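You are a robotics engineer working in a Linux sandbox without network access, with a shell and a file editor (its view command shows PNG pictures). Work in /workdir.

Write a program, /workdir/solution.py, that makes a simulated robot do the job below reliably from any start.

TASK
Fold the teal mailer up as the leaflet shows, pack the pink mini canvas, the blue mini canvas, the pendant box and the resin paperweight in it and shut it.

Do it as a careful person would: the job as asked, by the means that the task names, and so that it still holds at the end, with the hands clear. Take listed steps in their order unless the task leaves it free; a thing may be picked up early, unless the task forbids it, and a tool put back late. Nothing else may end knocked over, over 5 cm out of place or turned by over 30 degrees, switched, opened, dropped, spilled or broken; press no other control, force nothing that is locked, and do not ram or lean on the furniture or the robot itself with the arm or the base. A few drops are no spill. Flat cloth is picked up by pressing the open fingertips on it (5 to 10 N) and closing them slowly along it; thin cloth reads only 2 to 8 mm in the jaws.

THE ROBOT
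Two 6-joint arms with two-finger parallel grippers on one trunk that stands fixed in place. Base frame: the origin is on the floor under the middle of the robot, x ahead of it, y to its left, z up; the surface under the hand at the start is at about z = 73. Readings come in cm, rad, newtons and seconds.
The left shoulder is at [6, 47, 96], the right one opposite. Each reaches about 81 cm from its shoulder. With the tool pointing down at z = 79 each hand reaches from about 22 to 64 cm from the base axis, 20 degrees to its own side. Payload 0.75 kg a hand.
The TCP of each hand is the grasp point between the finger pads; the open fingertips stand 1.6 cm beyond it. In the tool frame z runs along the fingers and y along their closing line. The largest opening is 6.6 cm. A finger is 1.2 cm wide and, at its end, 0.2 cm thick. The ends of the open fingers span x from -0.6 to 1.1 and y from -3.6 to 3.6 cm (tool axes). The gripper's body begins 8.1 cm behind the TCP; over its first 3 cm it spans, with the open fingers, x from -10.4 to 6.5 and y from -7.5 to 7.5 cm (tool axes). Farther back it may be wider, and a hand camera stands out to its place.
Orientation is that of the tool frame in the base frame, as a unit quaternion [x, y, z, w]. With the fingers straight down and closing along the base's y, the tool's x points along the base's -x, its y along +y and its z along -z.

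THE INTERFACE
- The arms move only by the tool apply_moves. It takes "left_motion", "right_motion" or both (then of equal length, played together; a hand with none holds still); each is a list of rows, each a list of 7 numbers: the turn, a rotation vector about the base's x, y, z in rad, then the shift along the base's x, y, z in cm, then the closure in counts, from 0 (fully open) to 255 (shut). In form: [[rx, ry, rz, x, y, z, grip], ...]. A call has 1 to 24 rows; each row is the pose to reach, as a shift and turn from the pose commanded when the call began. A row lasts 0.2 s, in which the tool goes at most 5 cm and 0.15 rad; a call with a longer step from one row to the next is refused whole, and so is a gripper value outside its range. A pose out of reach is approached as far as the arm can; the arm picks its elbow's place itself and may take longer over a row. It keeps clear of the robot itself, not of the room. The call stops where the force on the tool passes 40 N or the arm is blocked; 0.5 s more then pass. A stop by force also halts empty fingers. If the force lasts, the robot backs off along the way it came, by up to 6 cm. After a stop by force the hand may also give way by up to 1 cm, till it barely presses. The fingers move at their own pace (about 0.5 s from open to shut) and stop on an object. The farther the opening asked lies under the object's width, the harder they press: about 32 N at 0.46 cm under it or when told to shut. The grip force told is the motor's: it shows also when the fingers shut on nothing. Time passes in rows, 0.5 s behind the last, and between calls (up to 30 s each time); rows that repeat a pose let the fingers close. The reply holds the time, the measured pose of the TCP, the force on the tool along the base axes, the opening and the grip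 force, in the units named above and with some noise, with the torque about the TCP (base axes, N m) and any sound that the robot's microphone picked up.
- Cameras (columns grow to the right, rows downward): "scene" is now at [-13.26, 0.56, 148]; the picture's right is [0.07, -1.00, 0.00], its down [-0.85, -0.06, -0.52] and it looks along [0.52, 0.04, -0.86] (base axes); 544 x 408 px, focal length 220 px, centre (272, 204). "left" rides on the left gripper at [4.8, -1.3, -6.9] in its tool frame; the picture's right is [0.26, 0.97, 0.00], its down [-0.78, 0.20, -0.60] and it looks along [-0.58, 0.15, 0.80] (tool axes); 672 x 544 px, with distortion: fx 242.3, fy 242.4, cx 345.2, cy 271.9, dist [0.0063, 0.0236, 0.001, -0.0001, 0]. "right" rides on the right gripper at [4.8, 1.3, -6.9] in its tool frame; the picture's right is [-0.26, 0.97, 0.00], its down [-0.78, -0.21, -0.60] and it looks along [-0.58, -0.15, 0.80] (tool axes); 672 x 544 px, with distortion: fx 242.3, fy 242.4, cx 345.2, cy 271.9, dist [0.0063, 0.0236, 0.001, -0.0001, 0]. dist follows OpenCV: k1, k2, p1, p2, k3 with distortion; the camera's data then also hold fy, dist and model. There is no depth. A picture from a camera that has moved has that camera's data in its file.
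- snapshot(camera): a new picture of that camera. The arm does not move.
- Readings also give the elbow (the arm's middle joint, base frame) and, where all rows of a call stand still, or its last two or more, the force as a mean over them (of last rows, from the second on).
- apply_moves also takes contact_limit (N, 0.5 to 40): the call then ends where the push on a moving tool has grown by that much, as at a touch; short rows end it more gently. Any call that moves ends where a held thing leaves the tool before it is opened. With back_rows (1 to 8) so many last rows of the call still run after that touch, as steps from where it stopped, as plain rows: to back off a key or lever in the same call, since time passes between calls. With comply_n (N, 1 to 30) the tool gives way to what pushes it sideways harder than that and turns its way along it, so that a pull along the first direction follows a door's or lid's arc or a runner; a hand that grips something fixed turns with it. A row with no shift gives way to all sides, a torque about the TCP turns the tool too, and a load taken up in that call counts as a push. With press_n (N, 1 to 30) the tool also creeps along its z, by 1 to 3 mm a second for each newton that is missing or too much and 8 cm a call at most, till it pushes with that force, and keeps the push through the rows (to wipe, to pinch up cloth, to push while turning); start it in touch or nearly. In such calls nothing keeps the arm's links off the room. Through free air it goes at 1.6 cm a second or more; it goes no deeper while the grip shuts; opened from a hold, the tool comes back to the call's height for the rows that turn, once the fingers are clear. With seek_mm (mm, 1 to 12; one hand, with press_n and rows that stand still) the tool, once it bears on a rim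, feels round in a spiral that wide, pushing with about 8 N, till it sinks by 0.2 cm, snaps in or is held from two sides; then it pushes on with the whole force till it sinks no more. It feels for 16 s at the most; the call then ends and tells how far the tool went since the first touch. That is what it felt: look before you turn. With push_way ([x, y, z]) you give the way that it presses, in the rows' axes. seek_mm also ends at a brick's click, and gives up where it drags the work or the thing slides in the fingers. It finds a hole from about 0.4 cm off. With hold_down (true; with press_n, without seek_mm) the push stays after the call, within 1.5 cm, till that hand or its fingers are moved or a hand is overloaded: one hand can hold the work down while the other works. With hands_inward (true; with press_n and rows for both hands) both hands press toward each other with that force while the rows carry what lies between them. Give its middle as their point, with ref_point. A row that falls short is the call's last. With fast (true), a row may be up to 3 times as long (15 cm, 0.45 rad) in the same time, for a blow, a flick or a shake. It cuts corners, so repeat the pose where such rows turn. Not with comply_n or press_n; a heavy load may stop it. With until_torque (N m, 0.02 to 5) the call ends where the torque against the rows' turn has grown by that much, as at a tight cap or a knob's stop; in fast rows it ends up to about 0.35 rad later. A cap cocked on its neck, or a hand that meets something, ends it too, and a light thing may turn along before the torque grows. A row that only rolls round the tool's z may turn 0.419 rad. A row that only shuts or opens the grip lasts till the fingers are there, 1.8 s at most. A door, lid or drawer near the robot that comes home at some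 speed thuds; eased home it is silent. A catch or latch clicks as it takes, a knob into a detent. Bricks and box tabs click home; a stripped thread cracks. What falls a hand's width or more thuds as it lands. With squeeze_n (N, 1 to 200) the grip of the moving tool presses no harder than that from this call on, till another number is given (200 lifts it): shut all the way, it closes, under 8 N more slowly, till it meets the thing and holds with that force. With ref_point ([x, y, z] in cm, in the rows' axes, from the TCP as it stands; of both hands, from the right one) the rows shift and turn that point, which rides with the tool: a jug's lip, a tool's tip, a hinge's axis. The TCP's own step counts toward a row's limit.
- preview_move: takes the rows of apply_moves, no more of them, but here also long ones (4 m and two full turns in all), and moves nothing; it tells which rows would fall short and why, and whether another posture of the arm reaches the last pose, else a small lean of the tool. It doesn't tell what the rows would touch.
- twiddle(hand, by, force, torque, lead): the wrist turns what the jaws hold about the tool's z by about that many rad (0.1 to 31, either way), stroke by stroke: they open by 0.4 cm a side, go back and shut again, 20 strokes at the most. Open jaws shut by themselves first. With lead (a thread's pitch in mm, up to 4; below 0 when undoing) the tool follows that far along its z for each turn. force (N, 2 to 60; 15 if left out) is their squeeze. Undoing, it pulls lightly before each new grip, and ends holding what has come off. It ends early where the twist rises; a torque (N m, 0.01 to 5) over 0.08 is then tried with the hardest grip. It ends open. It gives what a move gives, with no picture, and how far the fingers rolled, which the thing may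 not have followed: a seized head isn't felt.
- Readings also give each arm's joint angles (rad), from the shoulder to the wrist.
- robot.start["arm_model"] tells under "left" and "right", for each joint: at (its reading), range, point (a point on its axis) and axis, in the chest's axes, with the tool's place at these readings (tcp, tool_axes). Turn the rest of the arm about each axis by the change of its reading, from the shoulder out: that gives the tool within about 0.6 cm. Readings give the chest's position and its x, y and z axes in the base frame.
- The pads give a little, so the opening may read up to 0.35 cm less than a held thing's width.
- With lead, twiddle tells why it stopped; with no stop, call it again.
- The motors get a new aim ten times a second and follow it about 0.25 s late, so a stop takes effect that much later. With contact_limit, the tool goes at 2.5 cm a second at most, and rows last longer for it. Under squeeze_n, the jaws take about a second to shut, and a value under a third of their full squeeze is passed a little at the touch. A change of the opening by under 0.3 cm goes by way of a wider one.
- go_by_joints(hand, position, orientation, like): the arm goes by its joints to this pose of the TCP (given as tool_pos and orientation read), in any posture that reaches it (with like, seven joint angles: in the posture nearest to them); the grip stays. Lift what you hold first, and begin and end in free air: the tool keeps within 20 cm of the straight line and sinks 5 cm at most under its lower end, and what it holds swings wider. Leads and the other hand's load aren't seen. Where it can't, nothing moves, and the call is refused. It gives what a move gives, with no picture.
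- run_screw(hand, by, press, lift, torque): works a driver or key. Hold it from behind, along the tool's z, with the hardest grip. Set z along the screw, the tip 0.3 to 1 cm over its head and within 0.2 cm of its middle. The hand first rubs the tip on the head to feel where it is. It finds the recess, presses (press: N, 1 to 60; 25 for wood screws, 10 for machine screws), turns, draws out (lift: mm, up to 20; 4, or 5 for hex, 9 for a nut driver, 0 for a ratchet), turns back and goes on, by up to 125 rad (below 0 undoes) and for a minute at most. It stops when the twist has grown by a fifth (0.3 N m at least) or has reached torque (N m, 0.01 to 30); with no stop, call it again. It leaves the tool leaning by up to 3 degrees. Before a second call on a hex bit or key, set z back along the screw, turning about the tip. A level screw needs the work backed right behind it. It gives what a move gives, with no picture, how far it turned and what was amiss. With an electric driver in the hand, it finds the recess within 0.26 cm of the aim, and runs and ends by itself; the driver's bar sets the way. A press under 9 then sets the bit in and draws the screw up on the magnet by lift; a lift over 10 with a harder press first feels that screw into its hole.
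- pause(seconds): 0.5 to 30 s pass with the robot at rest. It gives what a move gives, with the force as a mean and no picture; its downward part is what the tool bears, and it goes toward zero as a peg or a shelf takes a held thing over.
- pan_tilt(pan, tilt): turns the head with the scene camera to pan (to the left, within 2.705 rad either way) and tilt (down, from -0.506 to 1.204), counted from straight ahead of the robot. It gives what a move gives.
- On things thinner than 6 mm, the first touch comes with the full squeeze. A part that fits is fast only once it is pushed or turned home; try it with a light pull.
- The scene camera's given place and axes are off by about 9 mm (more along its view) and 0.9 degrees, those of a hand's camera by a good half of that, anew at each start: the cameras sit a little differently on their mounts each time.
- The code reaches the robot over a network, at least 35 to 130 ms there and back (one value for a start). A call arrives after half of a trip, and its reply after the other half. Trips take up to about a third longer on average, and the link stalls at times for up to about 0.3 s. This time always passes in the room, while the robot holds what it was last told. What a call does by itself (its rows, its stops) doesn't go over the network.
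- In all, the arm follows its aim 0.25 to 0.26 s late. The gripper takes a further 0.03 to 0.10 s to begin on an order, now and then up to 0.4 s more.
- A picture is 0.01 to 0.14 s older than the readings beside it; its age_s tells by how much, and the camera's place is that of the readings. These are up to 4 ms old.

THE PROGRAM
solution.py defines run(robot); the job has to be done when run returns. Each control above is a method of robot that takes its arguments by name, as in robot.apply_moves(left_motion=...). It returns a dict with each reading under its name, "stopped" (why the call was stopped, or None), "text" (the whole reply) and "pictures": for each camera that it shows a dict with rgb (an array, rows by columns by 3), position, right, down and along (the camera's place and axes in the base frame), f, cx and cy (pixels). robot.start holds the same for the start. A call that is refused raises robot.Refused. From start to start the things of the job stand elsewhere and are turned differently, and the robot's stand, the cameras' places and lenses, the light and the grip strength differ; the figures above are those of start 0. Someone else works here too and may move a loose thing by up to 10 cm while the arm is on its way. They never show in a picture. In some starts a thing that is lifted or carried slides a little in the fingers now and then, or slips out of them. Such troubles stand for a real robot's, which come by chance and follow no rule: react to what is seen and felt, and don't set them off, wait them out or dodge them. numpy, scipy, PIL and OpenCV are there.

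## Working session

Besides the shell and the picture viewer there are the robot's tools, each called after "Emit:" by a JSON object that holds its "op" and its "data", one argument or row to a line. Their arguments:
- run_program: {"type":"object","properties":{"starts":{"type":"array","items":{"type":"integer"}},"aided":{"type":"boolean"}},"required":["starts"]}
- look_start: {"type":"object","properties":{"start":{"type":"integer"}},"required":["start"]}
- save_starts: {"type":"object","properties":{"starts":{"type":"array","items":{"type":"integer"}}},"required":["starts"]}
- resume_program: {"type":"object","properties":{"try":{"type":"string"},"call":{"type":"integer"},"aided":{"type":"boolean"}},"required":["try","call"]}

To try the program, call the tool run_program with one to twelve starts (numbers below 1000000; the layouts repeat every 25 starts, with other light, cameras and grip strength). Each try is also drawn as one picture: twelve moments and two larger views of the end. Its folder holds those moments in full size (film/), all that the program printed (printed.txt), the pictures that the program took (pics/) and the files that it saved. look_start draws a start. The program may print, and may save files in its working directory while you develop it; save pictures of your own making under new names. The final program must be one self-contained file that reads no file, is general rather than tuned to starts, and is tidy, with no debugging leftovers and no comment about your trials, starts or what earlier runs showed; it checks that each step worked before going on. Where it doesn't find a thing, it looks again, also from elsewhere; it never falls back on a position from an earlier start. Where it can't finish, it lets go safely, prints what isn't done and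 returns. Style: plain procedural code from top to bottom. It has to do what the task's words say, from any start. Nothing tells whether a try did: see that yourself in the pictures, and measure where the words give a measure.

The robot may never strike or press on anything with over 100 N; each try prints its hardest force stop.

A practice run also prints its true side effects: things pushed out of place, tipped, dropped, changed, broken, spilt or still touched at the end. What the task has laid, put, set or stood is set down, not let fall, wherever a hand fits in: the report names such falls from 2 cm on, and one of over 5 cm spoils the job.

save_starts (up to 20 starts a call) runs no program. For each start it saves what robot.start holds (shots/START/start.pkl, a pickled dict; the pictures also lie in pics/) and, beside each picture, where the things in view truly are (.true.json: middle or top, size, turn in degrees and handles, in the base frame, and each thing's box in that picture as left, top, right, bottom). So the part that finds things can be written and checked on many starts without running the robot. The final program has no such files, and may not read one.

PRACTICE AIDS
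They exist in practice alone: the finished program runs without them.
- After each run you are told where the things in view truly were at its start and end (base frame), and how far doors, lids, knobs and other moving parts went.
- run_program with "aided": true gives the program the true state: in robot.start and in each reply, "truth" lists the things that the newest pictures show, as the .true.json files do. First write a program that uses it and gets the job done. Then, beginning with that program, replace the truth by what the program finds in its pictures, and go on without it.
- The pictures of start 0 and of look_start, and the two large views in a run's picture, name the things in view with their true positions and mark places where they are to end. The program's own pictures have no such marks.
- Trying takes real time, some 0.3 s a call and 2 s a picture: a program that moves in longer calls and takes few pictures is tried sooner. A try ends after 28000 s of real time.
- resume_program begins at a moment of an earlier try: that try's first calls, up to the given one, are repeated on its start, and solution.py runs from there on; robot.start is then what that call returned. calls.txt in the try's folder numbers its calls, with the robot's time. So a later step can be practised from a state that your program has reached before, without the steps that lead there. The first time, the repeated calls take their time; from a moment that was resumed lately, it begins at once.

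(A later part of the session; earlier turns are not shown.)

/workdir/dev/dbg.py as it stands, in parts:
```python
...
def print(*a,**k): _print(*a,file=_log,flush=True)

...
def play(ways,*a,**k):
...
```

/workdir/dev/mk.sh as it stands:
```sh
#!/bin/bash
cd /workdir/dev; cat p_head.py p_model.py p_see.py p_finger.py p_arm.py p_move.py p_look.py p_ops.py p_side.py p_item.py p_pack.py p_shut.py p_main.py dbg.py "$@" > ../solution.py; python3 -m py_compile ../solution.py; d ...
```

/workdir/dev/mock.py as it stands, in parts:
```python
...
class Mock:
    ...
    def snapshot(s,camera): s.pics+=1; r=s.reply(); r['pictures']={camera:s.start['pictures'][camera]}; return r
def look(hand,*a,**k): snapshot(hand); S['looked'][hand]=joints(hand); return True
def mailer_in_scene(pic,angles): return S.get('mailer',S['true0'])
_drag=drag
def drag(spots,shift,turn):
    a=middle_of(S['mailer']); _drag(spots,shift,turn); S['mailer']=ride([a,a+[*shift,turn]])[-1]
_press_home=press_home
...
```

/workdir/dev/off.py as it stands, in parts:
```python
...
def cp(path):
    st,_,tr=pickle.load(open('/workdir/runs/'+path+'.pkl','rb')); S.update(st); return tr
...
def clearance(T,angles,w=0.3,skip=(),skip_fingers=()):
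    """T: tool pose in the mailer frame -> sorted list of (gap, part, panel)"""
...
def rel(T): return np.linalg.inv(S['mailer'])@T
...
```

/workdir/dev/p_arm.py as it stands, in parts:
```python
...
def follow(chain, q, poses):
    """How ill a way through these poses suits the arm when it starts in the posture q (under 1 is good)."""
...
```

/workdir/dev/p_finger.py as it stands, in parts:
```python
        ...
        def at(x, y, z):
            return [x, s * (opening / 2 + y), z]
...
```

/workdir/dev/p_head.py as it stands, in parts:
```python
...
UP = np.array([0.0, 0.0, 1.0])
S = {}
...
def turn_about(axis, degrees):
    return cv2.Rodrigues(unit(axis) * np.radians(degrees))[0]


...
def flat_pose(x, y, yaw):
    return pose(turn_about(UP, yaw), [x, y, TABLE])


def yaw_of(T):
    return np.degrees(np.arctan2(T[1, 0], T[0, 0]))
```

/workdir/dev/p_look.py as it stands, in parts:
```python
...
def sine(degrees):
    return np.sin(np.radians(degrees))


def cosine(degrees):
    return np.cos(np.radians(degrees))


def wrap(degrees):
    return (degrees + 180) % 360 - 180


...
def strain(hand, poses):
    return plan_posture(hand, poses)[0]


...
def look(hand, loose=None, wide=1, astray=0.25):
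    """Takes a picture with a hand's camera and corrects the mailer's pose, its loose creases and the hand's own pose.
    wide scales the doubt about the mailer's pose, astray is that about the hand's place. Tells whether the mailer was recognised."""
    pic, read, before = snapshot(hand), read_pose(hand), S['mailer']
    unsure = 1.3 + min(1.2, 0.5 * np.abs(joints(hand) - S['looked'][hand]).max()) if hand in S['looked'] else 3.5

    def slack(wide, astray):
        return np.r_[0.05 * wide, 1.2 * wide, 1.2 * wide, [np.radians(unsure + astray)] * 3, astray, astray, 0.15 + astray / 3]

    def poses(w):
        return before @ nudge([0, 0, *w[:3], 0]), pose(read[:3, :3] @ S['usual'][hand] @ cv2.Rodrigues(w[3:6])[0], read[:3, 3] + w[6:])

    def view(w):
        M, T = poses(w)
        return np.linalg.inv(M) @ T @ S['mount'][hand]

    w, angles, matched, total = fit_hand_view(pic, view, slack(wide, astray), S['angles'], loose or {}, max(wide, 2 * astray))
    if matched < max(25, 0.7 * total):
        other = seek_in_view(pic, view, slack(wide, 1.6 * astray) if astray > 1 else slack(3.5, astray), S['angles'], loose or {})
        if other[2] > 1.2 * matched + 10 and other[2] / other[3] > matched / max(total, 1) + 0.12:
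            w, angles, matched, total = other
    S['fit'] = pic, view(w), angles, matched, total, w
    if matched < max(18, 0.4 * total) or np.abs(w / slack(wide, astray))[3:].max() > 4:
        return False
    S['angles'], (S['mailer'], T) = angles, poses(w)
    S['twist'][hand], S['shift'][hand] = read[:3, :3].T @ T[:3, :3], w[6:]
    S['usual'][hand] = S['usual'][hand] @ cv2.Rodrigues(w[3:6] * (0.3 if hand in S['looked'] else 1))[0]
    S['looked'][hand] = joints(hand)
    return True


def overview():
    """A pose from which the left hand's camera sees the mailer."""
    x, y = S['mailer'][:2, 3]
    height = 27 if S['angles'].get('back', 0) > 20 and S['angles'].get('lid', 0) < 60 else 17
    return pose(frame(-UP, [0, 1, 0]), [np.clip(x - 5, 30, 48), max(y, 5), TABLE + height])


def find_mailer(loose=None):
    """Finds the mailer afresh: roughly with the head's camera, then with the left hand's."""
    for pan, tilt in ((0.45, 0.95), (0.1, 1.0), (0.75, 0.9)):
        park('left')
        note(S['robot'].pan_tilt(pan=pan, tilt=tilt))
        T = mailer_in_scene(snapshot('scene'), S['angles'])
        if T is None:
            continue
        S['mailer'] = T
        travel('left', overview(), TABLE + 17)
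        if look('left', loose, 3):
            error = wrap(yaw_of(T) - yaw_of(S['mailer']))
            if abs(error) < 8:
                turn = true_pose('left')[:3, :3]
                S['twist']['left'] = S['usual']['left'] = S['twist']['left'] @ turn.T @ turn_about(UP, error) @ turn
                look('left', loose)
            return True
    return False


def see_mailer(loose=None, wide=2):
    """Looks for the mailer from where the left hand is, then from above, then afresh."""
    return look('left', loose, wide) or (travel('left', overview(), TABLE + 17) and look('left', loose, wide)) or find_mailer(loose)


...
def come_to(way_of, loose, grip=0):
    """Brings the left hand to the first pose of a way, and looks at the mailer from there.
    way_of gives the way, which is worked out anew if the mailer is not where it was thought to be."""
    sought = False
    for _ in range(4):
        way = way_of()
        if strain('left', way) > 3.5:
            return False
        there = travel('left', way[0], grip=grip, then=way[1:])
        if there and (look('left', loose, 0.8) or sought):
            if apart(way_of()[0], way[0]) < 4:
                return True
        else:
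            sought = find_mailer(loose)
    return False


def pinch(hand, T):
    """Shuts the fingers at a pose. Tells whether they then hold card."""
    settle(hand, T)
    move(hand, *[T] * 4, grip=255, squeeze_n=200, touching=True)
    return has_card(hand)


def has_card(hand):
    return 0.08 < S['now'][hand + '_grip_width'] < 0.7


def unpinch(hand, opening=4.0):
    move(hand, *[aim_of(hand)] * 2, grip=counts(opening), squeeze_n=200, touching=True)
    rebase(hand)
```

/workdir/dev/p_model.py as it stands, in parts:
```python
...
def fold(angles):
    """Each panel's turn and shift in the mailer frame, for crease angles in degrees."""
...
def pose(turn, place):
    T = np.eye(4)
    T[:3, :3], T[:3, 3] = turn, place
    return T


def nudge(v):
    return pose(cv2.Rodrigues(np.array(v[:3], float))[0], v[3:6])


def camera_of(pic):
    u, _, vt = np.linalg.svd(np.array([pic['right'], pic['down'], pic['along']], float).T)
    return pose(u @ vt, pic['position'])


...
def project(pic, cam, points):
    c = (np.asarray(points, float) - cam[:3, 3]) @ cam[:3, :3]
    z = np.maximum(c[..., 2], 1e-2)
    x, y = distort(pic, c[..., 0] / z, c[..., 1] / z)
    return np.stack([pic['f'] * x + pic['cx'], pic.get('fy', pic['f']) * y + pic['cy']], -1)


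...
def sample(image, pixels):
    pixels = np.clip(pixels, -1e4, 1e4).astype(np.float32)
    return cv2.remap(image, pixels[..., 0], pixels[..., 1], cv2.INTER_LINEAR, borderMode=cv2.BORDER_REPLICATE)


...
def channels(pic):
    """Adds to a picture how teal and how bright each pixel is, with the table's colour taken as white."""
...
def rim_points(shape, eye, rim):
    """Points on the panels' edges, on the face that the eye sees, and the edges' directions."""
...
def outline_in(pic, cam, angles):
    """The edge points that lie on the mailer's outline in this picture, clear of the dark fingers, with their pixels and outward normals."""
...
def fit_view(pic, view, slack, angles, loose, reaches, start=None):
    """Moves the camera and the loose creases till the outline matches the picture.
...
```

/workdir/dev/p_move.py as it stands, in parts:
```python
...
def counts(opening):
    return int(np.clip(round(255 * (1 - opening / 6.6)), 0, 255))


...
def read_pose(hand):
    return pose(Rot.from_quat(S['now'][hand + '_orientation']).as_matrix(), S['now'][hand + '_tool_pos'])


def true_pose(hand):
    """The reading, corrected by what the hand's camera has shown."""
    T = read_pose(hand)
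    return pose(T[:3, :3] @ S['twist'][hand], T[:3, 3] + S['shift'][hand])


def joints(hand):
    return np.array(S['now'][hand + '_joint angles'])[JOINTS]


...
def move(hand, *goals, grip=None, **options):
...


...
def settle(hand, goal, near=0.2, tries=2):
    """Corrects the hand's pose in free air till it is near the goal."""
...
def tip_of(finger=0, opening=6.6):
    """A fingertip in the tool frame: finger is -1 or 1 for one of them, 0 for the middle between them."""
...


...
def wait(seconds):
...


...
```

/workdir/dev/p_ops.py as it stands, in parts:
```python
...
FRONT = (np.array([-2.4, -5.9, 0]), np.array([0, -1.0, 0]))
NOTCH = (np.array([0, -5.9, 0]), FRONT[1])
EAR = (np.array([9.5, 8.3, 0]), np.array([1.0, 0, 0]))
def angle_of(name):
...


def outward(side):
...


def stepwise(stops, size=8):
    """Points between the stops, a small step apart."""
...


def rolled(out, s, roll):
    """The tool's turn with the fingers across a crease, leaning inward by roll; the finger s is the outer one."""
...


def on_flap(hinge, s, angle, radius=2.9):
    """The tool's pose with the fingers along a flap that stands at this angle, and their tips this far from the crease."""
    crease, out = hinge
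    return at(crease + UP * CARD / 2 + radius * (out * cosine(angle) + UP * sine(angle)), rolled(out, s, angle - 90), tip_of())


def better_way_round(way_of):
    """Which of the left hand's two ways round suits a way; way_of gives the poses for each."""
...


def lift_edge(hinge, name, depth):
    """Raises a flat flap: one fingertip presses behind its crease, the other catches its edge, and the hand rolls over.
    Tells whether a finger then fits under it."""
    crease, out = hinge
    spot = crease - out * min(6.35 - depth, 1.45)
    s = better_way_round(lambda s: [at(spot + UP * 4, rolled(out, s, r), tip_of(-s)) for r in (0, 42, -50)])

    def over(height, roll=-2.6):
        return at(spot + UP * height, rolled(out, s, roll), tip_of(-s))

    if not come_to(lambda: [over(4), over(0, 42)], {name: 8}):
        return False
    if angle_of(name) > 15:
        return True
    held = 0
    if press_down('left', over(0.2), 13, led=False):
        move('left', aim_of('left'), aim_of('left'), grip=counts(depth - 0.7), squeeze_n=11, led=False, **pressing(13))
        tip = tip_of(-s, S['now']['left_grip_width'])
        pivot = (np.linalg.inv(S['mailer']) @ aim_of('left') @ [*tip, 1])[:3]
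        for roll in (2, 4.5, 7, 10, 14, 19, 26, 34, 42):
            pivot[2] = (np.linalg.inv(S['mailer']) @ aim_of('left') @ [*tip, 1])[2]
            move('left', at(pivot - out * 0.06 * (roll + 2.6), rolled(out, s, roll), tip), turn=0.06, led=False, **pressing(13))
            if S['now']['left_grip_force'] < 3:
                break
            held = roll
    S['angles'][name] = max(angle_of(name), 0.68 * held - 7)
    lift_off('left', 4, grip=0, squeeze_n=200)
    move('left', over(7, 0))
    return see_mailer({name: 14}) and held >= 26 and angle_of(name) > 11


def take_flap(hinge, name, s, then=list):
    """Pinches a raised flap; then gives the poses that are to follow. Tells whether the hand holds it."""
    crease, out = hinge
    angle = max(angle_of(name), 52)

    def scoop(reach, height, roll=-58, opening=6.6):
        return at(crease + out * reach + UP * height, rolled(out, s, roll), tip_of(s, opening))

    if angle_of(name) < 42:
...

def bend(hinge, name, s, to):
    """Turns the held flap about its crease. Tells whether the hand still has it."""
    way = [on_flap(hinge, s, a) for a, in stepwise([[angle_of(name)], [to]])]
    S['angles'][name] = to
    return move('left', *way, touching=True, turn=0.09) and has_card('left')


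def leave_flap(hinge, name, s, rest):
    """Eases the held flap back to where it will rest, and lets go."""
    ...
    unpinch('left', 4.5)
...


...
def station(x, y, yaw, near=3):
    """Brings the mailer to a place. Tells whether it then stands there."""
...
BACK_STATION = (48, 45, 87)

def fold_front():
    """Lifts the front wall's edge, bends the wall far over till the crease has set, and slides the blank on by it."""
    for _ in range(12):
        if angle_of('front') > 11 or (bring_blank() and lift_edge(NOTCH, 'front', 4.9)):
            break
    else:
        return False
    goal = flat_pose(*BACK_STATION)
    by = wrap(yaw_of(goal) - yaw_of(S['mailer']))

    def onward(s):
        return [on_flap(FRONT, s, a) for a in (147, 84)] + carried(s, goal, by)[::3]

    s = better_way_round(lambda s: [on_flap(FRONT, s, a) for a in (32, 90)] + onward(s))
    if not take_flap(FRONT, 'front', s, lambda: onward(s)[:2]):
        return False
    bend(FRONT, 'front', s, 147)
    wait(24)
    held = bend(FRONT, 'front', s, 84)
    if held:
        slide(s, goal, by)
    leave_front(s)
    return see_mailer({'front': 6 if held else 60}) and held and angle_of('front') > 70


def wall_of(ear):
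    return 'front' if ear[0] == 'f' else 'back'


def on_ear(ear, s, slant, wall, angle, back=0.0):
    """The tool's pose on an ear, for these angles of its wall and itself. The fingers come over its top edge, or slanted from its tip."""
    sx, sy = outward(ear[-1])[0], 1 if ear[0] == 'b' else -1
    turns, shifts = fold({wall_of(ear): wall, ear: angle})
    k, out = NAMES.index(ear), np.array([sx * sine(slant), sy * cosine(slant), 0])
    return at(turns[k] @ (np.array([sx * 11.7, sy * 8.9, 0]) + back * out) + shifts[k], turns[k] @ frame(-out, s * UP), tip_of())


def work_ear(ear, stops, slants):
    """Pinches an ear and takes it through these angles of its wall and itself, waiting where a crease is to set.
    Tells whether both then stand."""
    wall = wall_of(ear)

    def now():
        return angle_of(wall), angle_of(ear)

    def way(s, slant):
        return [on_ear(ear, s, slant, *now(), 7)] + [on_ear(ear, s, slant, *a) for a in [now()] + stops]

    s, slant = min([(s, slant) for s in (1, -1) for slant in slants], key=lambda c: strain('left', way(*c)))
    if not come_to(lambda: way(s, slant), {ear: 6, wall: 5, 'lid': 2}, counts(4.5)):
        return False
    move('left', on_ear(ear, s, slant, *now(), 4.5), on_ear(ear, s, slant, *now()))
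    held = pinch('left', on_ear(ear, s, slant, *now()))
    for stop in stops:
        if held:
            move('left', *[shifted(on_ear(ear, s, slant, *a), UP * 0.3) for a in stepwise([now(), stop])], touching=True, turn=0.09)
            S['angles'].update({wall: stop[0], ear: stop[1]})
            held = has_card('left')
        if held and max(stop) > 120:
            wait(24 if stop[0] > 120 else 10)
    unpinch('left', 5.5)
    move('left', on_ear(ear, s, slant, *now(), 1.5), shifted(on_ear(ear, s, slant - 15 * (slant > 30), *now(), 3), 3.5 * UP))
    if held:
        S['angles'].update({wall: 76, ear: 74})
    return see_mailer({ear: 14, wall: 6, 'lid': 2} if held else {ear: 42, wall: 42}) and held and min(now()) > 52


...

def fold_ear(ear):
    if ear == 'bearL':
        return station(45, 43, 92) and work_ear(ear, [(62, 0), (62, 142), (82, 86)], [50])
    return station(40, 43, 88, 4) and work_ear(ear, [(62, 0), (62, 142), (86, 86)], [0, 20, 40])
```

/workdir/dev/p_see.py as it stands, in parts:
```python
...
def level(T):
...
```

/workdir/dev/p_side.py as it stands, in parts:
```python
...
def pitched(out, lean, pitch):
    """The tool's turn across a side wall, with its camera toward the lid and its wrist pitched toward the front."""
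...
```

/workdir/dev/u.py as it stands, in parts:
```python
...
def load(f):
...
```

```bash
cd /workdir/dev; cat > t51.py <<'E'
from off import *
cp('084_start18/cp_fold_back0')
for M in ((48,45,87),(50,42.5,80),(46,42,95)):
  S['mailer']=flat_pose(*M)
  for slant in (50,54,58):
    for s in (1,-1):
        stops=[(0,55),(45,25),(90,0),(143,-18),(62,0),(62,142),(82,86)]
        way=[on_ear('bearR',s,slant,0,55,7)]+[on_ear('bearR',s,slant,*a) for a in stops]
        st=strain('left',way)
        if st>3: continue
        res={}
        for a in stepwise(stops,12):
            for g,p,q in clearance(rel(on_ear('bearR',s,slant,*a)),{'front':84,'back':a[0],'bearR':a[1]},skip=('bearR',)):
                if g<res.get((p,q),(9,))[0]: res[p,q]=(g,a.round())
        print(M,slant,s,round(st,2),' '.join(f'{g}:{p}/{q}@{a}' for (p,q),(g,a) in sorted(res.items(),key=lambda e:e[1][0])[:7] if not(p[0]=='f' and q in('back','floor','outerR'))))
E
python3 t51.py; grep -h -E " e\[" ../runs/082_start14/log.txt ../runs/083_start14/log.txt | cut -c1-190 | tail -24
```

```text
(48, 45, 87) 50 -1 0.3 0:rail/lid@[ 62. 142.] 0.7:cube/wingR@[79.  6.] 0.8:box/table@[62.  0.] 0.9:f-/lid@[ 62. 142.] 1.0:cube/lid@[ 62. 142.]
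(48, 45, 87) 54 -1 0.27 -0.2:box/table@[62.  0.] 0:rail/lid@[ 62. 142.] 0.5:box/front@[ 70. 120.] 1.1:f-/lid@[ 62. 142.] 1.4:cube/wingR@[79.  6.]
(48, 45, 87) 58 -1 0.25 -1.2:box/table@[62.  0.] 0:box/front@[ 66. 131.] 0:rail/lid@[ 62. 142.] 1.0:rail/table@[143. -18.] 1.2:f-/lid@[ 62. 142.]
(50, 42.5, 80) 50 -1 1.1 0:rail/lid@[ 62. 142.] 0.7:cube/wingR@[79.  6.] 0.8:box/table@[62.  0.] 0.9:f-/lid@[ 62. 142.] 1.0:cube/lid@[ 62. 142.]
(50, 42.5, 80) 54 -1 1.05 -0.2:box/table@[62.  0.] 0:rail/lid@[ 62. 142.] 0.5:box/front@[ 70. 120.] 1.1:f-/lid@[ 62. 142.] 1.4:cube/wingR@[79.  6.]
(50, 42.5, 80) 58 -1 1.0 -1.2:box/table@[62.  0.] 0:box/front@[ 66. 131.] 0:rail/lid@[ 62. 142.] 1.0:rail/table@[143. -18.] 1.2:f-/lid@[ 62. 142.]
(46, 42, 95) 50 -1 1.43 0:rail/lid@[ 62. 142.] 0.7:cube/wingR@[79.  6.] 0.8:box/table@[62.  0.] 0.9:f-/lid@[ 62. 142.] 1.0:cube/lid@[ 62. 142.]
(46, 42, 95) 54 -1 1.08 -0.2:box/table@[62.  0.] 0:rail/lid@[ 62. 142.] 0.5:box/front@[ 70. 120.] 1.1:f-/lid@[ 62. 142.] 1.4:cube/wingR@[79.  6.]
(46, 42, 95) 58 -1 0.7 -1.2:box/table@[62.  0.] 0:box/front@[ 66. 131.] 0:rail/lid@[ 62. 142.] 1.0:rail/table@[143. -18.] 1.2:f-/lid@[ 62. 142.]
624 pinched F[-12.   1.   0.] e[-0.1  0.  -0. ][ 0.  0. -0.] w0.20 | [42.7, 33.3, 73.2] y-25 t0 back=84.0 lid=-0.9 tuck=-0.8 wingL=83.9 wingR=86.2
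628 peak F[-6.  5.  8.] e[-0.2 -0.2  0.2][ 1.  1. -2.] w0.20 | [42.7, 36.0, 73.2] y-25 t0 back=84.0 front=87.8 lid=7.3 tuck=106.1 wingL=83.9 wingR=86.2
634 left F[ 0.  2. -7.] e[ 0. -0.  0.][0. 0. 0.] w3.99 | [42.9, 35.3, 73.1] y-24 t0 back=84.0 front=87.8 lid=0.9 tuck=53.1 wingL=83.9 wingR=86.2
643 cup 0 80 30 F[ 0. -2.  6.] e[-0. -0. -0.][-0. -1.  0.] w4.95 | [42.9, 35.3, 73.1] y-24 t0 back=84.0 lid=2.2 tuck=74.3 wingL=83.9 wingR=86.2
646 cup 7 108 38 F[2. 2. 9.] e[-0.1 -0.1  0. ][-0. -0.  1.] w4.55 | [42.8, 35.3, 73.1] y-24 t0 back=84.1 lid=10.0 tuck=102.9 wingL=83.9 wingR=86.2
649 cup 40 108 42 F[11. -2.  3.] e[0.  0.2 0.6][ 0. -1. -1.] w5.15 | [42.6, 35.0, 73.2] y-24 t0 back=91.3 front=87.7 lid=24.2 tuck=116.9 wingL=83.9 wingR=86.2
652 cup 62 108 42 F[ 3. -2.  9.] e[-0.1  0.   0.3][ 0. -0. -2.] w4.82 | [42.2, 35.1, 73.1] y-24 t0 back=91.3 front=87.7 lid=49.8 tuck=123.6 wingL=87.8 wingR=87.8
655 cup 72 108 42 F[-4.  4.  6.] e[-0.2  0.1  0.3][ 1. -0. -1.] w4.82 | [42.1, 35.5, 73.1] y-23 t0 back=91.3 front=87.7 lid=62.0 tuck=123.1 wingL=88.2 wingR=88.2
658 cup 80 104 42 F[-3.  4.  4.] e[-0.2  0.3  0.2][ 1.  1. -1.] w4.82 | [42.1, 35.8, 73.1] y-24 t0 back=91.3 front=87.2 lid=72.3 tuck=121.5 wingL=88.5 wingR=88.5
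661 opened F[ 3. -8.  5.] e[ 0.  0. -0.][ 0. -0.  0.] w6.34 | [41.9, 35.4, 74.1] y-24 t9 back=91.3 front=85.1 lid=62.7 tuck=110.9 wingL=88.2 wingR=88.2
664 88 F[-8.  8.  3.] e[ 0. -0. -0.][0. 0. 0.] w6.60 | [41.7, 33.8, 73.1] y-23 t0 back=91.3 front=84.6 lid=44.0 tuck=73.5 wingL=87.4 wingR=87.5
667 100 F[-2.  1.  4.] e[-0. -0. -0.][ 0.  0. -0.] w6.60 | [41.8, 33.7, 73.2] y-23 t1 front=84.6 lid=40.0 tuck=72.3 wingL=86.8 wingR=86.9
670 waited F[0. 0. 3.] e[ 0. -0.  0.][ 0. -0. -0.] w6.60 | [41.8, 33.7, 73.1] y-23 t0 front=84.5 lid=39.1 tuck=72.7 wingL=86.7 wingR=86.7
674 off F[-1.  1. -8.] e[ 0.  0. -0.][0. 0. 0.] w6.60 | [41.0, 31.9, 73.8] y-25 t6 back=91.3 front=84.5 lid=25.4 tuck=56.9 wingL=84.6 wingR=86.4
677 later F[ 4. -2. -5.] e[ 0.1 -0.1  0.4][-0. -0. -0.] w6.60 | [40.9, 31.3, 74.0] y-25 t8 back=91.3 front=84.5 lid=25.3 tuck=56.2 wingL=84.5 wingR=86.4
643 cupped F[3. 1. 9.] e[-0.1 -0.1  0.2][-1. -0.  0.] w4.52 | [43.0, 35.3, 73.1] y-24 t0 back=84.1 front=87.7 lid=9.3 tuck=99.3 wingL=83.7 wingR=86.0
647 entry F[-3. -0.  6.] e[-0.3  0.1  0.1][ 1.  1. -1.] w4.72 | [42.6, 36.3, 73.1] y-24 t0 back=91.3 front=87.7 lid=67.0 tuck=106.6 wingL=88.3
650 in F[-12.   8.  20.] e[-0.2  0.2  1. ][ 1.  1. -2.] w4.69 | [42.7, 36.6, 73.2] y-23 t0 back=91.3 front=86.3 lid=71.0 tuck=99.8 wingL=88.4
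653 leaned F[10. -5. -1.] e[-0.3  0.2  0.5][ 1. -0. -1.] w6.60 | [42.7, 36.6, 73.2] y-23 t0 back=91.3 front=85.0 lid=76.6 tuck=97.3 wingL=88.6
656 94 F[-2.  0. 14.] e[-0.4  0.2  0.5][ 0. -0. -1.] w6.60 | [42.4, 35.5, 73.1] y-22 t0 back=91.3 front=85.0 lid=91.0 tuck=88.4 wingL=88.9 wingR=89.0
659 100 F[-19.   9.  27.] e[0.  0.1 1.2][ 0. -1. -0.] w6.60 | [42.6, 35.5, 73.1] y-22 t0 back=91.3 front=85.0 lid=91.0 tuck=88.4 wingL=88.9 wingR=89.0
662 waited F[-10.   4.  27.] e[0.2 0.1 1.2][ 1. -1. -0.] w6.60 | [42.6, 35.5, 73.1] y-22 t0 back=91.3 front=85.1 lid=91.0 tuck=88.4 wingL=88.9 wingR=89.0
666 off F[-1.  1. -8.] e[ 0. -0.  0.][0. 0. 0.] w6.60 | [42.7, 35.4, 73.1] y-22 t0 back=91.3 front=85.1 lid=91.0 tuck=88.5 wingL=88.9 wingR=89.0
669 later F[ 3. -2. -5.] e[ 0.2 -0.1  0.5][-0. -1. -0.] w6.60 | [42.7, 35.4, 73.1] y-22 t0 back=91.3 front=85.1 lid=91.0 tuck=88.5 wingL=88.9 wingR=89.0
```

```bash
cd /workdir/dev; cat > t52.py <<'E'
from off import *
from PIL import Image
import itertools
def setup(run):
    cp(run+'/cp_close_side_R0'); d=pickle.load(open(f'/workdir/runs/{run}/look000.pkl','rb')); pic=channels(d['pic'])
    mask=(pic['bright']<0.3)&~pic['is_teal']; mask=cv2.dilate(mask.astype(np.uint8),np.ones((7,7)))>0
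    n,lab,st,_=cv2.connectedComponentsWithStats(mask.astype(np.uint8)); mask=np.isin(lab,[k for k in range(1,n) if st[k,4]>8000])
    pic['bright']=(~mask).astype(np.float32); return pic,S['mount']['left']
def info(pic,mount,T,ang,loose,work):
    def cam(v): return T@nudge(np.r_[v[:3],v[3:6]])@mount
    rim,uv,n=outline_in(pic,cam(np.zeros(6)),ang)
    keep=sample(pic['bright'],uv[None])[0]>0.5; rim,uv,n=rim[keep],uv[keep],n[keep]
    def f(v):
        a={**ang,**{k:ang.get(k,0)+x for k,x in zip(loose,v[6:])}}; c=cam(v)
        return np.sum(project(pic,c,rim_points(fold(a),c[:3,3],rim)[0])*n,1)
    N=6+len(loose); e=f(np.zeros(N)); J=np.array([(f(1e-4*d)-e)/1e-4 for d in np.eye(N)]).T
    pr=np.r_[[0.04]*3,[1.0]*3,[3]*len(loose)]
    C=np.linalg.inv(J.T@J*0.06+np.diag(1/pr**2))
    p=(np.linalg.inv(T)@[*work,1])[:3]; K=np.c_[-np.cross(np.eye(3),p).T*-1,np.eye(3)]; K=T[:3,:3]@K
    return len(rim),np.sqrt(np.diag(K@C[:6,:6]@K.T)),np.degrees(np.sqrt(np.trace(C[:3,:3]))),np.sqrt(C[6,6])
sets=[setup('084_start3'),setup('084_start16')]
for side in 'RL':
  ang={'front':85,'back':86,'fearL':78,'fearR':78,'bearL':78,'bearR':78,'outerR':30,'outerL':30}
  if side=='L': ang.update(outerR=90,topR=82,innerR=98,fearR=90,bearR=90)
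  S['mailer']=np.eye(4); out=outward(side); res=[]
  for x,y,z,lean,pitch in itertools.product((12,15,18,21),(-8,-5,-2,1),(11,14),(-28,-15),(28,15)):
    T=at(out*x+[0,y,z],pitched(out,lean,pitch),tip_of())
    r=[info(p,m,T,ang,['outer'+side,'back','front','lid'],out*9+[0,4,5]) for p,m in sets]
    res.append((max(np.linalg.norm(q[1]) for q in r)+0.015*np.linalg.norm([x-9,y-4,z-5]),(x,y,z,lean,pitch),[q[0] for q in r],r[0][1].round(2),round(r[0][2],2),round(r[0][3],1)))
  res.sort(key=lambda r:r[0]); print(side)
  for r in res[:8]+[r for r in res if r[1] in((18,-5,11,-28,28),(21,1,11,-28,15),(15,-2,11,-28,28))]: print('  ',round(r[0],2),*r[1:])
E
time python3 t52.py
```

```text
R
   0.2 (12, 1, 11, -28, 15) [179, 209] [0.04 0.04 0.07] 0.59 0.9
   0.21 (12, 1, 11, -28, 28) [176, 187] [0.04 0.06 0.07] 0.73 0.9
   0.21 (12, 1, 11, -15, 15) [160, 186] [0.03 0.06 0.08] 0.85 1.1
   0.22 (12, 1, 11, -15, 28) [156, 176] [0.03 0.08 0.08] 1.03 1.0
   0.24 (15, 1, 11, -28, 15) [164, 200] [0.06 0.04 0.07] 0.64 0.6
   0.24 (12, -2, 11, -28, 28) [181, 197] [0.04 0.06 0.07] 0.63 0.7
   0.24 (15, 1, 11, -15, 15) [147, 161] [0.04 0.06 0.08] 0.72 0.7
   0.24 (15, 1, 11, -28, 28) [174, 181] [0.06 0.05 0.07] 0.68 0.6
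   0.26 (15, -2, 11, -28, 28) [172, 195] [0.06 0.05 0.06] 0.66 0.6
   0.33 (18, -5, 11, -28, 28) [154, 216] [0.08 0.05 0.08] 0.82 0.7
   0.37 (21, 1, 11, -28, 15) [151, 187] [0.12 0.05 0.09] 0.69 0.7
L
   0.21 (12, 1, 11, -28, 28) [180, 206] [0.04 0.06 0.06] 0.71 0.8
   0.22 (12, 1, 11, -15, 15) [163, 172] [0.04 0.05 0.07] 0.8 1.1
   0.23 (12, 1, 11, -15, 28) [167, 167] [0.03 0.06 0.06] 0.84 0.9
   0.23 (12, 1, 11, -28, 15) [160, 196] [0.05 0.06 0.09] 0.82 1.0
   0.24 (15, 1, 11, -15, 15) [164, 175] [0.05 0.05 0.06] 0.72 0.6
   0.24 (15, 1, 11, -28, 28) [221, 218] [0.05 0.05 0.04] 0.64 0.5
   0.24 (15, 1, 11, -15, 28) [162, 179] [0.05 0.06 0.06] 0.81 0.6
   0.25 (12, 1, 14, -15, 15) [198, 205] [0.03 0.05 0.06] 0.7 1.0
   0.29 (15, -2, 11, -28, 28) [190, 207] [0.06 0.07 0.06] 0.91 0.6
   0.36 (18, -5, 11, -28, 28) [173, 161] [0.1  0.06 0.09] 1.01 0.6
   0.41 (21, 1, 11, -28, 15) [173, 175] [0.14 0.06 0.1 ] 0.93 0.8
real	0m4.791s
user	0m4.735s
sys	0m0.107s
```

```bash
cd /workdir/dev; mkdir -p old84; cp p_*.py dbg.py old84/; python3 - <<'E'
import re
def sub(f,a,b):
    s=open(f).read(); assert s.count(a)==1,(f,a,s.count(a)); open(f,'w').write(s.replace(a,b))
def cut(f,a,b,new):
    s=open(f).read(); i=s.index(a); j=s.index(b,i) if b else len(s); open(f,'w').write(s[:i]+new+s[j:])

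# ---- looks
cut('p_look.py',"    pic, read, before = snapshot(hand), read_pose(hand), S['mailer']","    def view(w):",'''    pic, read, before = snapshot(hand), read_pose(hand), S['mailer']
    moved = np.abs(joints(hand) - S['looked'][hand]).max() if hand in S['looked'] else None
    still = moved is not None and moved < 0.03
    twist, shift = (S['twist'][hand], S['shift'][hand]) if still else (S['usual'][hand], np.zeros(3))
    unsure = 3.5 if moved is None else 1.3 + min(1.2, 0.5 * moved)

    def slack(wide, astray):
        hand_slack = [0.01] * 3 + [0.06] * 3 if still else [np.radians(unsure + astray)] * 3 + [astray, astray, 0.15 + astray / 3]
        return np.r_[0.05 * wide, 1.2 * wide, 1.2 * wide, hand_slack]

    def poses(w):
        return before @ nudge([0, 0, *w[:3], 0]), pose(read[:3, :3] @ twist @ cv2.Rodrigues(w[3:6])[0], read[:3, 3] + shift + w[6:])

''')
sub('p_look.py',"np.abs(w / slack(wide, astray))[3:].max() > 4:","np.abs(w / slack(wide, astray))[3:].max() > (8 if still else 4):")
cut('p_look.py',"    S['twist'][hand], S['shift'][hand] = read[:3, :3].T @ T[:3, :3], w[6:]","def overview():",'''    S['twist'][hand], S['shift'][hand] = read[:3, :3].T @ T[:3, :3], shift + w[6:]
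    S['usual'][hand] = S['usual'][hand] @ cv2.Rodrigues(w[3:6] * (1 if moved is None else 0.3))[0]
    S['looked'][hand] = joints(hand)
    return True


def seen_from_head():
    """The mailer's pose as the head's camera sees it near where it is thought to be, or None."""
    pic = snapshot('scene')
    cam = np.linalg.inv(S['mailer']) @ camera_of(pic)
    w, _, matched, total = fit_view(pic, lambda w: nudge(w) @ cam, [0.004, 0.004, 0.1, 2, 2, 0.6], S['angles'], {}, (10, 8, 6, 4, 3, 3))
    return level(S['mailer'] @ np.linalg.inv(nudge(w))) if matched > max(70, 0.3 * total) else None


def square_up(seen, trust):
    """The left hand's camera cannot tell a turn of the hand about the upright from one of the mailer; the head's can. Turns both to agree with it."""
    error = 90 if seen is None else wrap(yaw_of(seen) - yaw_of(S['mailer']))
    if abs(error) < 8:
        T, turn = true_pose('left'), turn_about(UP, trust * error)
        S['mailer'] = pose(turn, T[:3, 3] - turn @ T[:3, 3]) @ S['mailer']
        S['twist']['left'] = S['twist']['left'] @ turn_about(T[2, :3], trust * error)
        S['usual']['left'] = S['usual']['left'] @ turn_about(T[2, :3], trust ** 3 * error)


''')
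cut('p_look.py',"            error = wrap(yaw_of(T) - yaw_of(S['mailer']))","            return True\n    return False\n\n\ndef see_mailer","            square_up(T, 1)\n")
sub('p_look.py','''        if there and (look('left', loose, 0.8) or sought):
            if apart''','''        if there and (look('left', loose, 0.8) or sought):
            square_up(seen_from_head(), 0.75)
            if apart''')

# ---- raising flaps
cut('p_ops.py',"def lift_edge(","    crease, out = hinge\n    spot",'''def lift_edge(hinge, name, depth):
    """Lifts a flat flap a little: one fingertip presses behind its crease, the other catches its edge, and the hand rolls over.
    Tells whether a finger then fits under it."""
''')
sub('p_ops.py',"    if angle_of(name) > 15:\n        return True\n","")
sub('p_ops.py',"and held >= 26 and angle_of(name) > 11","and held >= 26 and angle_of(name) > 14")
cut('p_ops.py',"def take_flap(","def bend(",'''def scoop_up(hinge, name, length):
    """Slides a fingertip along the table under a lifted flap, pinches the flap and bends it till it stays well up."""
    crease, out = hinge
    s = better_way_round(lambda s: [on_flap(hinge, s, a) for a in (32, 70, 110)])

    def scoop(reach, height, roll=-59, opening=6.6):
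        return at(crease + out * reach + UP * height, rolled(out, s, roll), tip_of(s, opening))

    if not come_to(lambda: [scoop(8, 3), scoop(2.6, 0.2), on_flap(hinge, s, 110)], {name: 6}):
        return
    reach = length * cosine(angle_of(name)) - np.clip(1.65 * length * sine(angle_of(name)), 1.5, 2.8)
    move('left', scoop(length + 1.2, 0.8))
    settle('left', scoop(length + 1.2, 0.8))
    move('left', scoop(length + 0.8, 0), scoop(reach - 0.3, 0), step=1, touching=True)
    play({'left': [(scoop(reach * (1 - 0.2 * f), 0.1 + 0.8 * reach * f, -59 + 14 * f, 6.6 * (1 - f)), int(255 * f)) for f in np.linspace(0.1, 1, 8)]},
         touching=True, squeeze_n=200)
    move('left', *[on_flap(hinge, s, 45, reach + 0.6)] * 3, grip=255, touching=True)
    if has_card('left'):
        move('left', *[on_flap(hinge, s, a, reach + 0.6) for a, in stepwise([[45], [112], [60]])], touching=True, turn=0.09)
        S['angles'][name] = 55 if has_card('left') else 35
    unpinch('left', 6)
    move('left', on_flap(hinge, s, 60, 9.5))
    see_mailer({name: 30})


def raise_flap(hinge, name, length, depth, bring):
    """Gets a flat flap up far enough to be pinched. bring takes the mailer to where that can be done."""
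    for _ in range(14):
        if angle_of(name) > 41:
            return True
        if bring() and (angle_of(name) > 24 or lift_edge(hinge, name, depth)):
            scoop_up(hinge, name, length)
    return False


def take_flap(hinge, name, s, then=list):
    """Pinches a raised flap; then gives the poses that are to follow. Tells whether the hand holds it."""
    def on(radius):
        return on_flap(hinge, s, max(angle_of(name), 50), radius)

    if not come_to(lambda: [on(8.5), on(2.9), *then()], {name: 5}, counts(4.5)):
        return False
    move('left', on(7), on(2.9))
    if pinch('left', on(2.9)):
        S['angles'][name] = max(angle_of(name), 50)
        return True
    unpinch('left', 6.6)
    move('left', on(9))
    see_mailer({name: 30})
    return False


''')
cut('p_ops.py',"def fold_front():","def wall_of(",'''def fold_front():
    """Raises the front wall and holds it far over till its crease has set."""
    def way(s):
        return [on_flap(FRONT, s, a) for a in (55, 100, 147)]

    if not raise_flap(NOTCH, 'front', 5.7, 4.9, bring_blank):
        return False
    s = better_way_round(way)
    if not ((strain('left', way(s)) < 2 or station(40, 33, -15)) and take_flap(FRONT, 'front', s, lambda: way(s))):
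        return False
    held = bend(FRONT, 'front', s, 147)
    if held:
        wait(24)
    leave_flap(FRONT, 'front', s, 92)
    S['angles']['front'] = 84
    return see_mailer({'front': 8 if held else 48}) and held and angle_of('front') > 78


''')
sub('p_ops.py',"np.array([sx * 11.7, sy * 8.9, 0])","np.array([sx * (11.7 + slant / 100), sy * 8.9, 0])")
cut('p_ops.py',"    return see_mailer({ear: 14, wall: 6","def fold_ear(",'''    done = see_mailer({ear: 14, wall: 6, 'lid': 2} if held else {ear: 42, wall: 42}) and held and min(now()) > 52
    if done:
        S['angles'][ear] = np.clip(angle_of(ear), 72, 84)
    return done


def fold_back():
    """Raises the back wall by its right ear, and folds that ear in."""
    if angle_of('back') < 40 and not raise_flap(EAR, 'bearR', 5.4, 5.4, lambda: station(*BACK_STATION, 3.5)):
        return False
    stops = [(45, 25)] * (angle_of('back') < 40) + [(90, 0), (143, -18), (62, 0), (62, 142), (82, 86)]
    return station(*BACK_STATION, 5) and work_ear('bearR', stops, [50])


''')
E
grep -n "NOTCH\|FRONT =" p_*.py; cat mock.py | head -60
```

```text
p_ops.py:82:FRONT = (np.array([-2.4, -5.9, 0]), np.array([0, -1.0, 0]))
p_ops.py:83:NOTCH = (np.array([0, -5.9, 0]), FRONT[1])
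p_ops.py:283:    if not raise_flap(NOTCH, 'front', 5.7, 4.9, bring_blank):
import sys,json,glob,inspect,traceback
exec(open('/workdir/dev/off.py').read())
class Mock:
    class Refused(Exception): pass
    def __init__(s,n):
        s.start=pickle.load(open(f'/workdir/shots/{n}/start.pkl','rb')); s.r={k:v for k,v in s.start.items()}
        s.chain={h:arm_chain(s.start['arm_model'][h],np.array(s.start['chest position'])) for h in HANDS}
        s.q={h:np.array(s.start[h+'_joint angles'])[JOINTS] for h in HANDS}; s.t=0; s.calls=0; s.pics=0; s.grip={h:0 for h in HANDS}; s.bad=[]
        s.cmd={h:forward(s.chain[h],s.q[h])[0] for h in HANDS}
    def reply(s,text=''):
        s.calls+=1; r=dict(s.r); names=[f.function for f in inspect.stack(0)]
        for h in HANDS:
            T=forward(s.chain[h],s.q[h])[0]
            w=6.6*(1-s.grip[h]/255)
            if s.grip[h]==255: w=THINGS[S['thing']][0] if 'pack' in names and 'station' not in names else 0.85 if h=='left' and 'close_side' in names and 'station' not in names else 0.3
            r.update({h+'_tool_pos':T[:3,3],h+'_orientation':Rot.from_matrix(T[:3,:3]).as_quat(),h+'_joint angles':np.insert(s.q[h],2,0),h+'_grip_width':w,h+'_grip_force':20})
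        r.update(t=s.t,text=text,stopped=None); return r
    def apply_moves(s,**k):
        text=''
        for h in HANDS:
            rows=k.get(h+'_motion')
            if rows is None: continue
            assert 1<=len(rows)<=24; C0=s.cmd[h]; last=np.zeros(6)
            for row in rows:
                row_=np.array(row[:6]); assert np.linalg.norm(row_[3:]-last[3:])<=5 and np.linalg.norm(gap(nudge(row_),nudge(last))[:3])<=0.15 and 0<=row[6]<=255; last=row_
                s.cmd[h]=pose(cv2.Rodrigues(row_[:3])[0]@C0[:3,:3],C0[:3,3]+row_[3:]); s.q[h],miss=inverse(s.chain[h],s.cmd[h],s.q[h]); s.grip[h]=row[6]
                if miss>0.7: text='out of reach'; s.bad.append((h,round(miss,1),[f.function for f in inspect.stack(0)][2:6]))
            s.t+=0.2*len(rows)+0.5
            if text: s.cmd[h]=forward(s.chain[h],s.q[h])[0]; S['lead'][h]*=0
        return s.reply(text)
    def go_by_joints(s,hand,position,orientation,like):
        s.q[hand]=np.array(like)[JOINTS]; s.cmd[hand]=forward(s.chain[hand],s.q[hand])[0]; s.t+=8; s.swings=getattr(s,'swings',0)+1; return s.reply()
    def pause(s,seconds): s.t+=seconds; return s.reply()
    def pan_tilt(s,**k): s.t+=1; return s.reply()
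    def snapshot(s,camera): s.pics+=1; r=s.reply(); r['pictures']={camera:s.start['pictures'][camera]}; return r
def look(hand,*a,**k): snapshot(hand); S['looked'][hand]=joints(hand); return True
def mailer_in_scene(pic,angles): return S.get('mailer',S['true0'])
_drag=drag
def drag(spots,shift,turn):
    a=middle_of(S['mailer']); _drag(spots,shift,turn); S['mailer']=ride([a,a+[*shift,turn]])[-1]
_press_home=press_home
def press_home(side): _press_home(side); S['clicks']+=2
def see_thing(name):
    S['thing']=name; e=S['things'][{'pink canvas':'pink mini canvas','blue canvas':'blue mini canvas','paperweight':'resin paperweight'}.get(name,name)]
    return pose(turn_about(UP,e['yaw']+S['yawoff']),[*e['centre'][:2],e['foot_top_z'][1]]),S['robot'].start['pictures']['scene']
def look_at_thing(hand,name,near): snapshot(hand); return near
def fit_mount(pic,m,o): return m,1
import os
_pin=pin_down
def pin_down(): _pin(); return True
if os.environ.get('V'):
    def _w(name):
        f=globals()[name]
        def g(*a,**k):
            r=f(*a,**k); M=S.get('mailer',np.eye(4)); print(name,[x for x in a if isinstance(x,(str,int,float))],r if isinstance(r,(bool,np.bool_)) else '',round(S['robot'].t),M[:2,3],round(yaw_of(M))); return r
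        globals()[name]=g
    for _n in os.environ['V'].split(): _w(_n)
if os.environ.get('SW'):
    _swing=swing
    def swing(hand,q):
```

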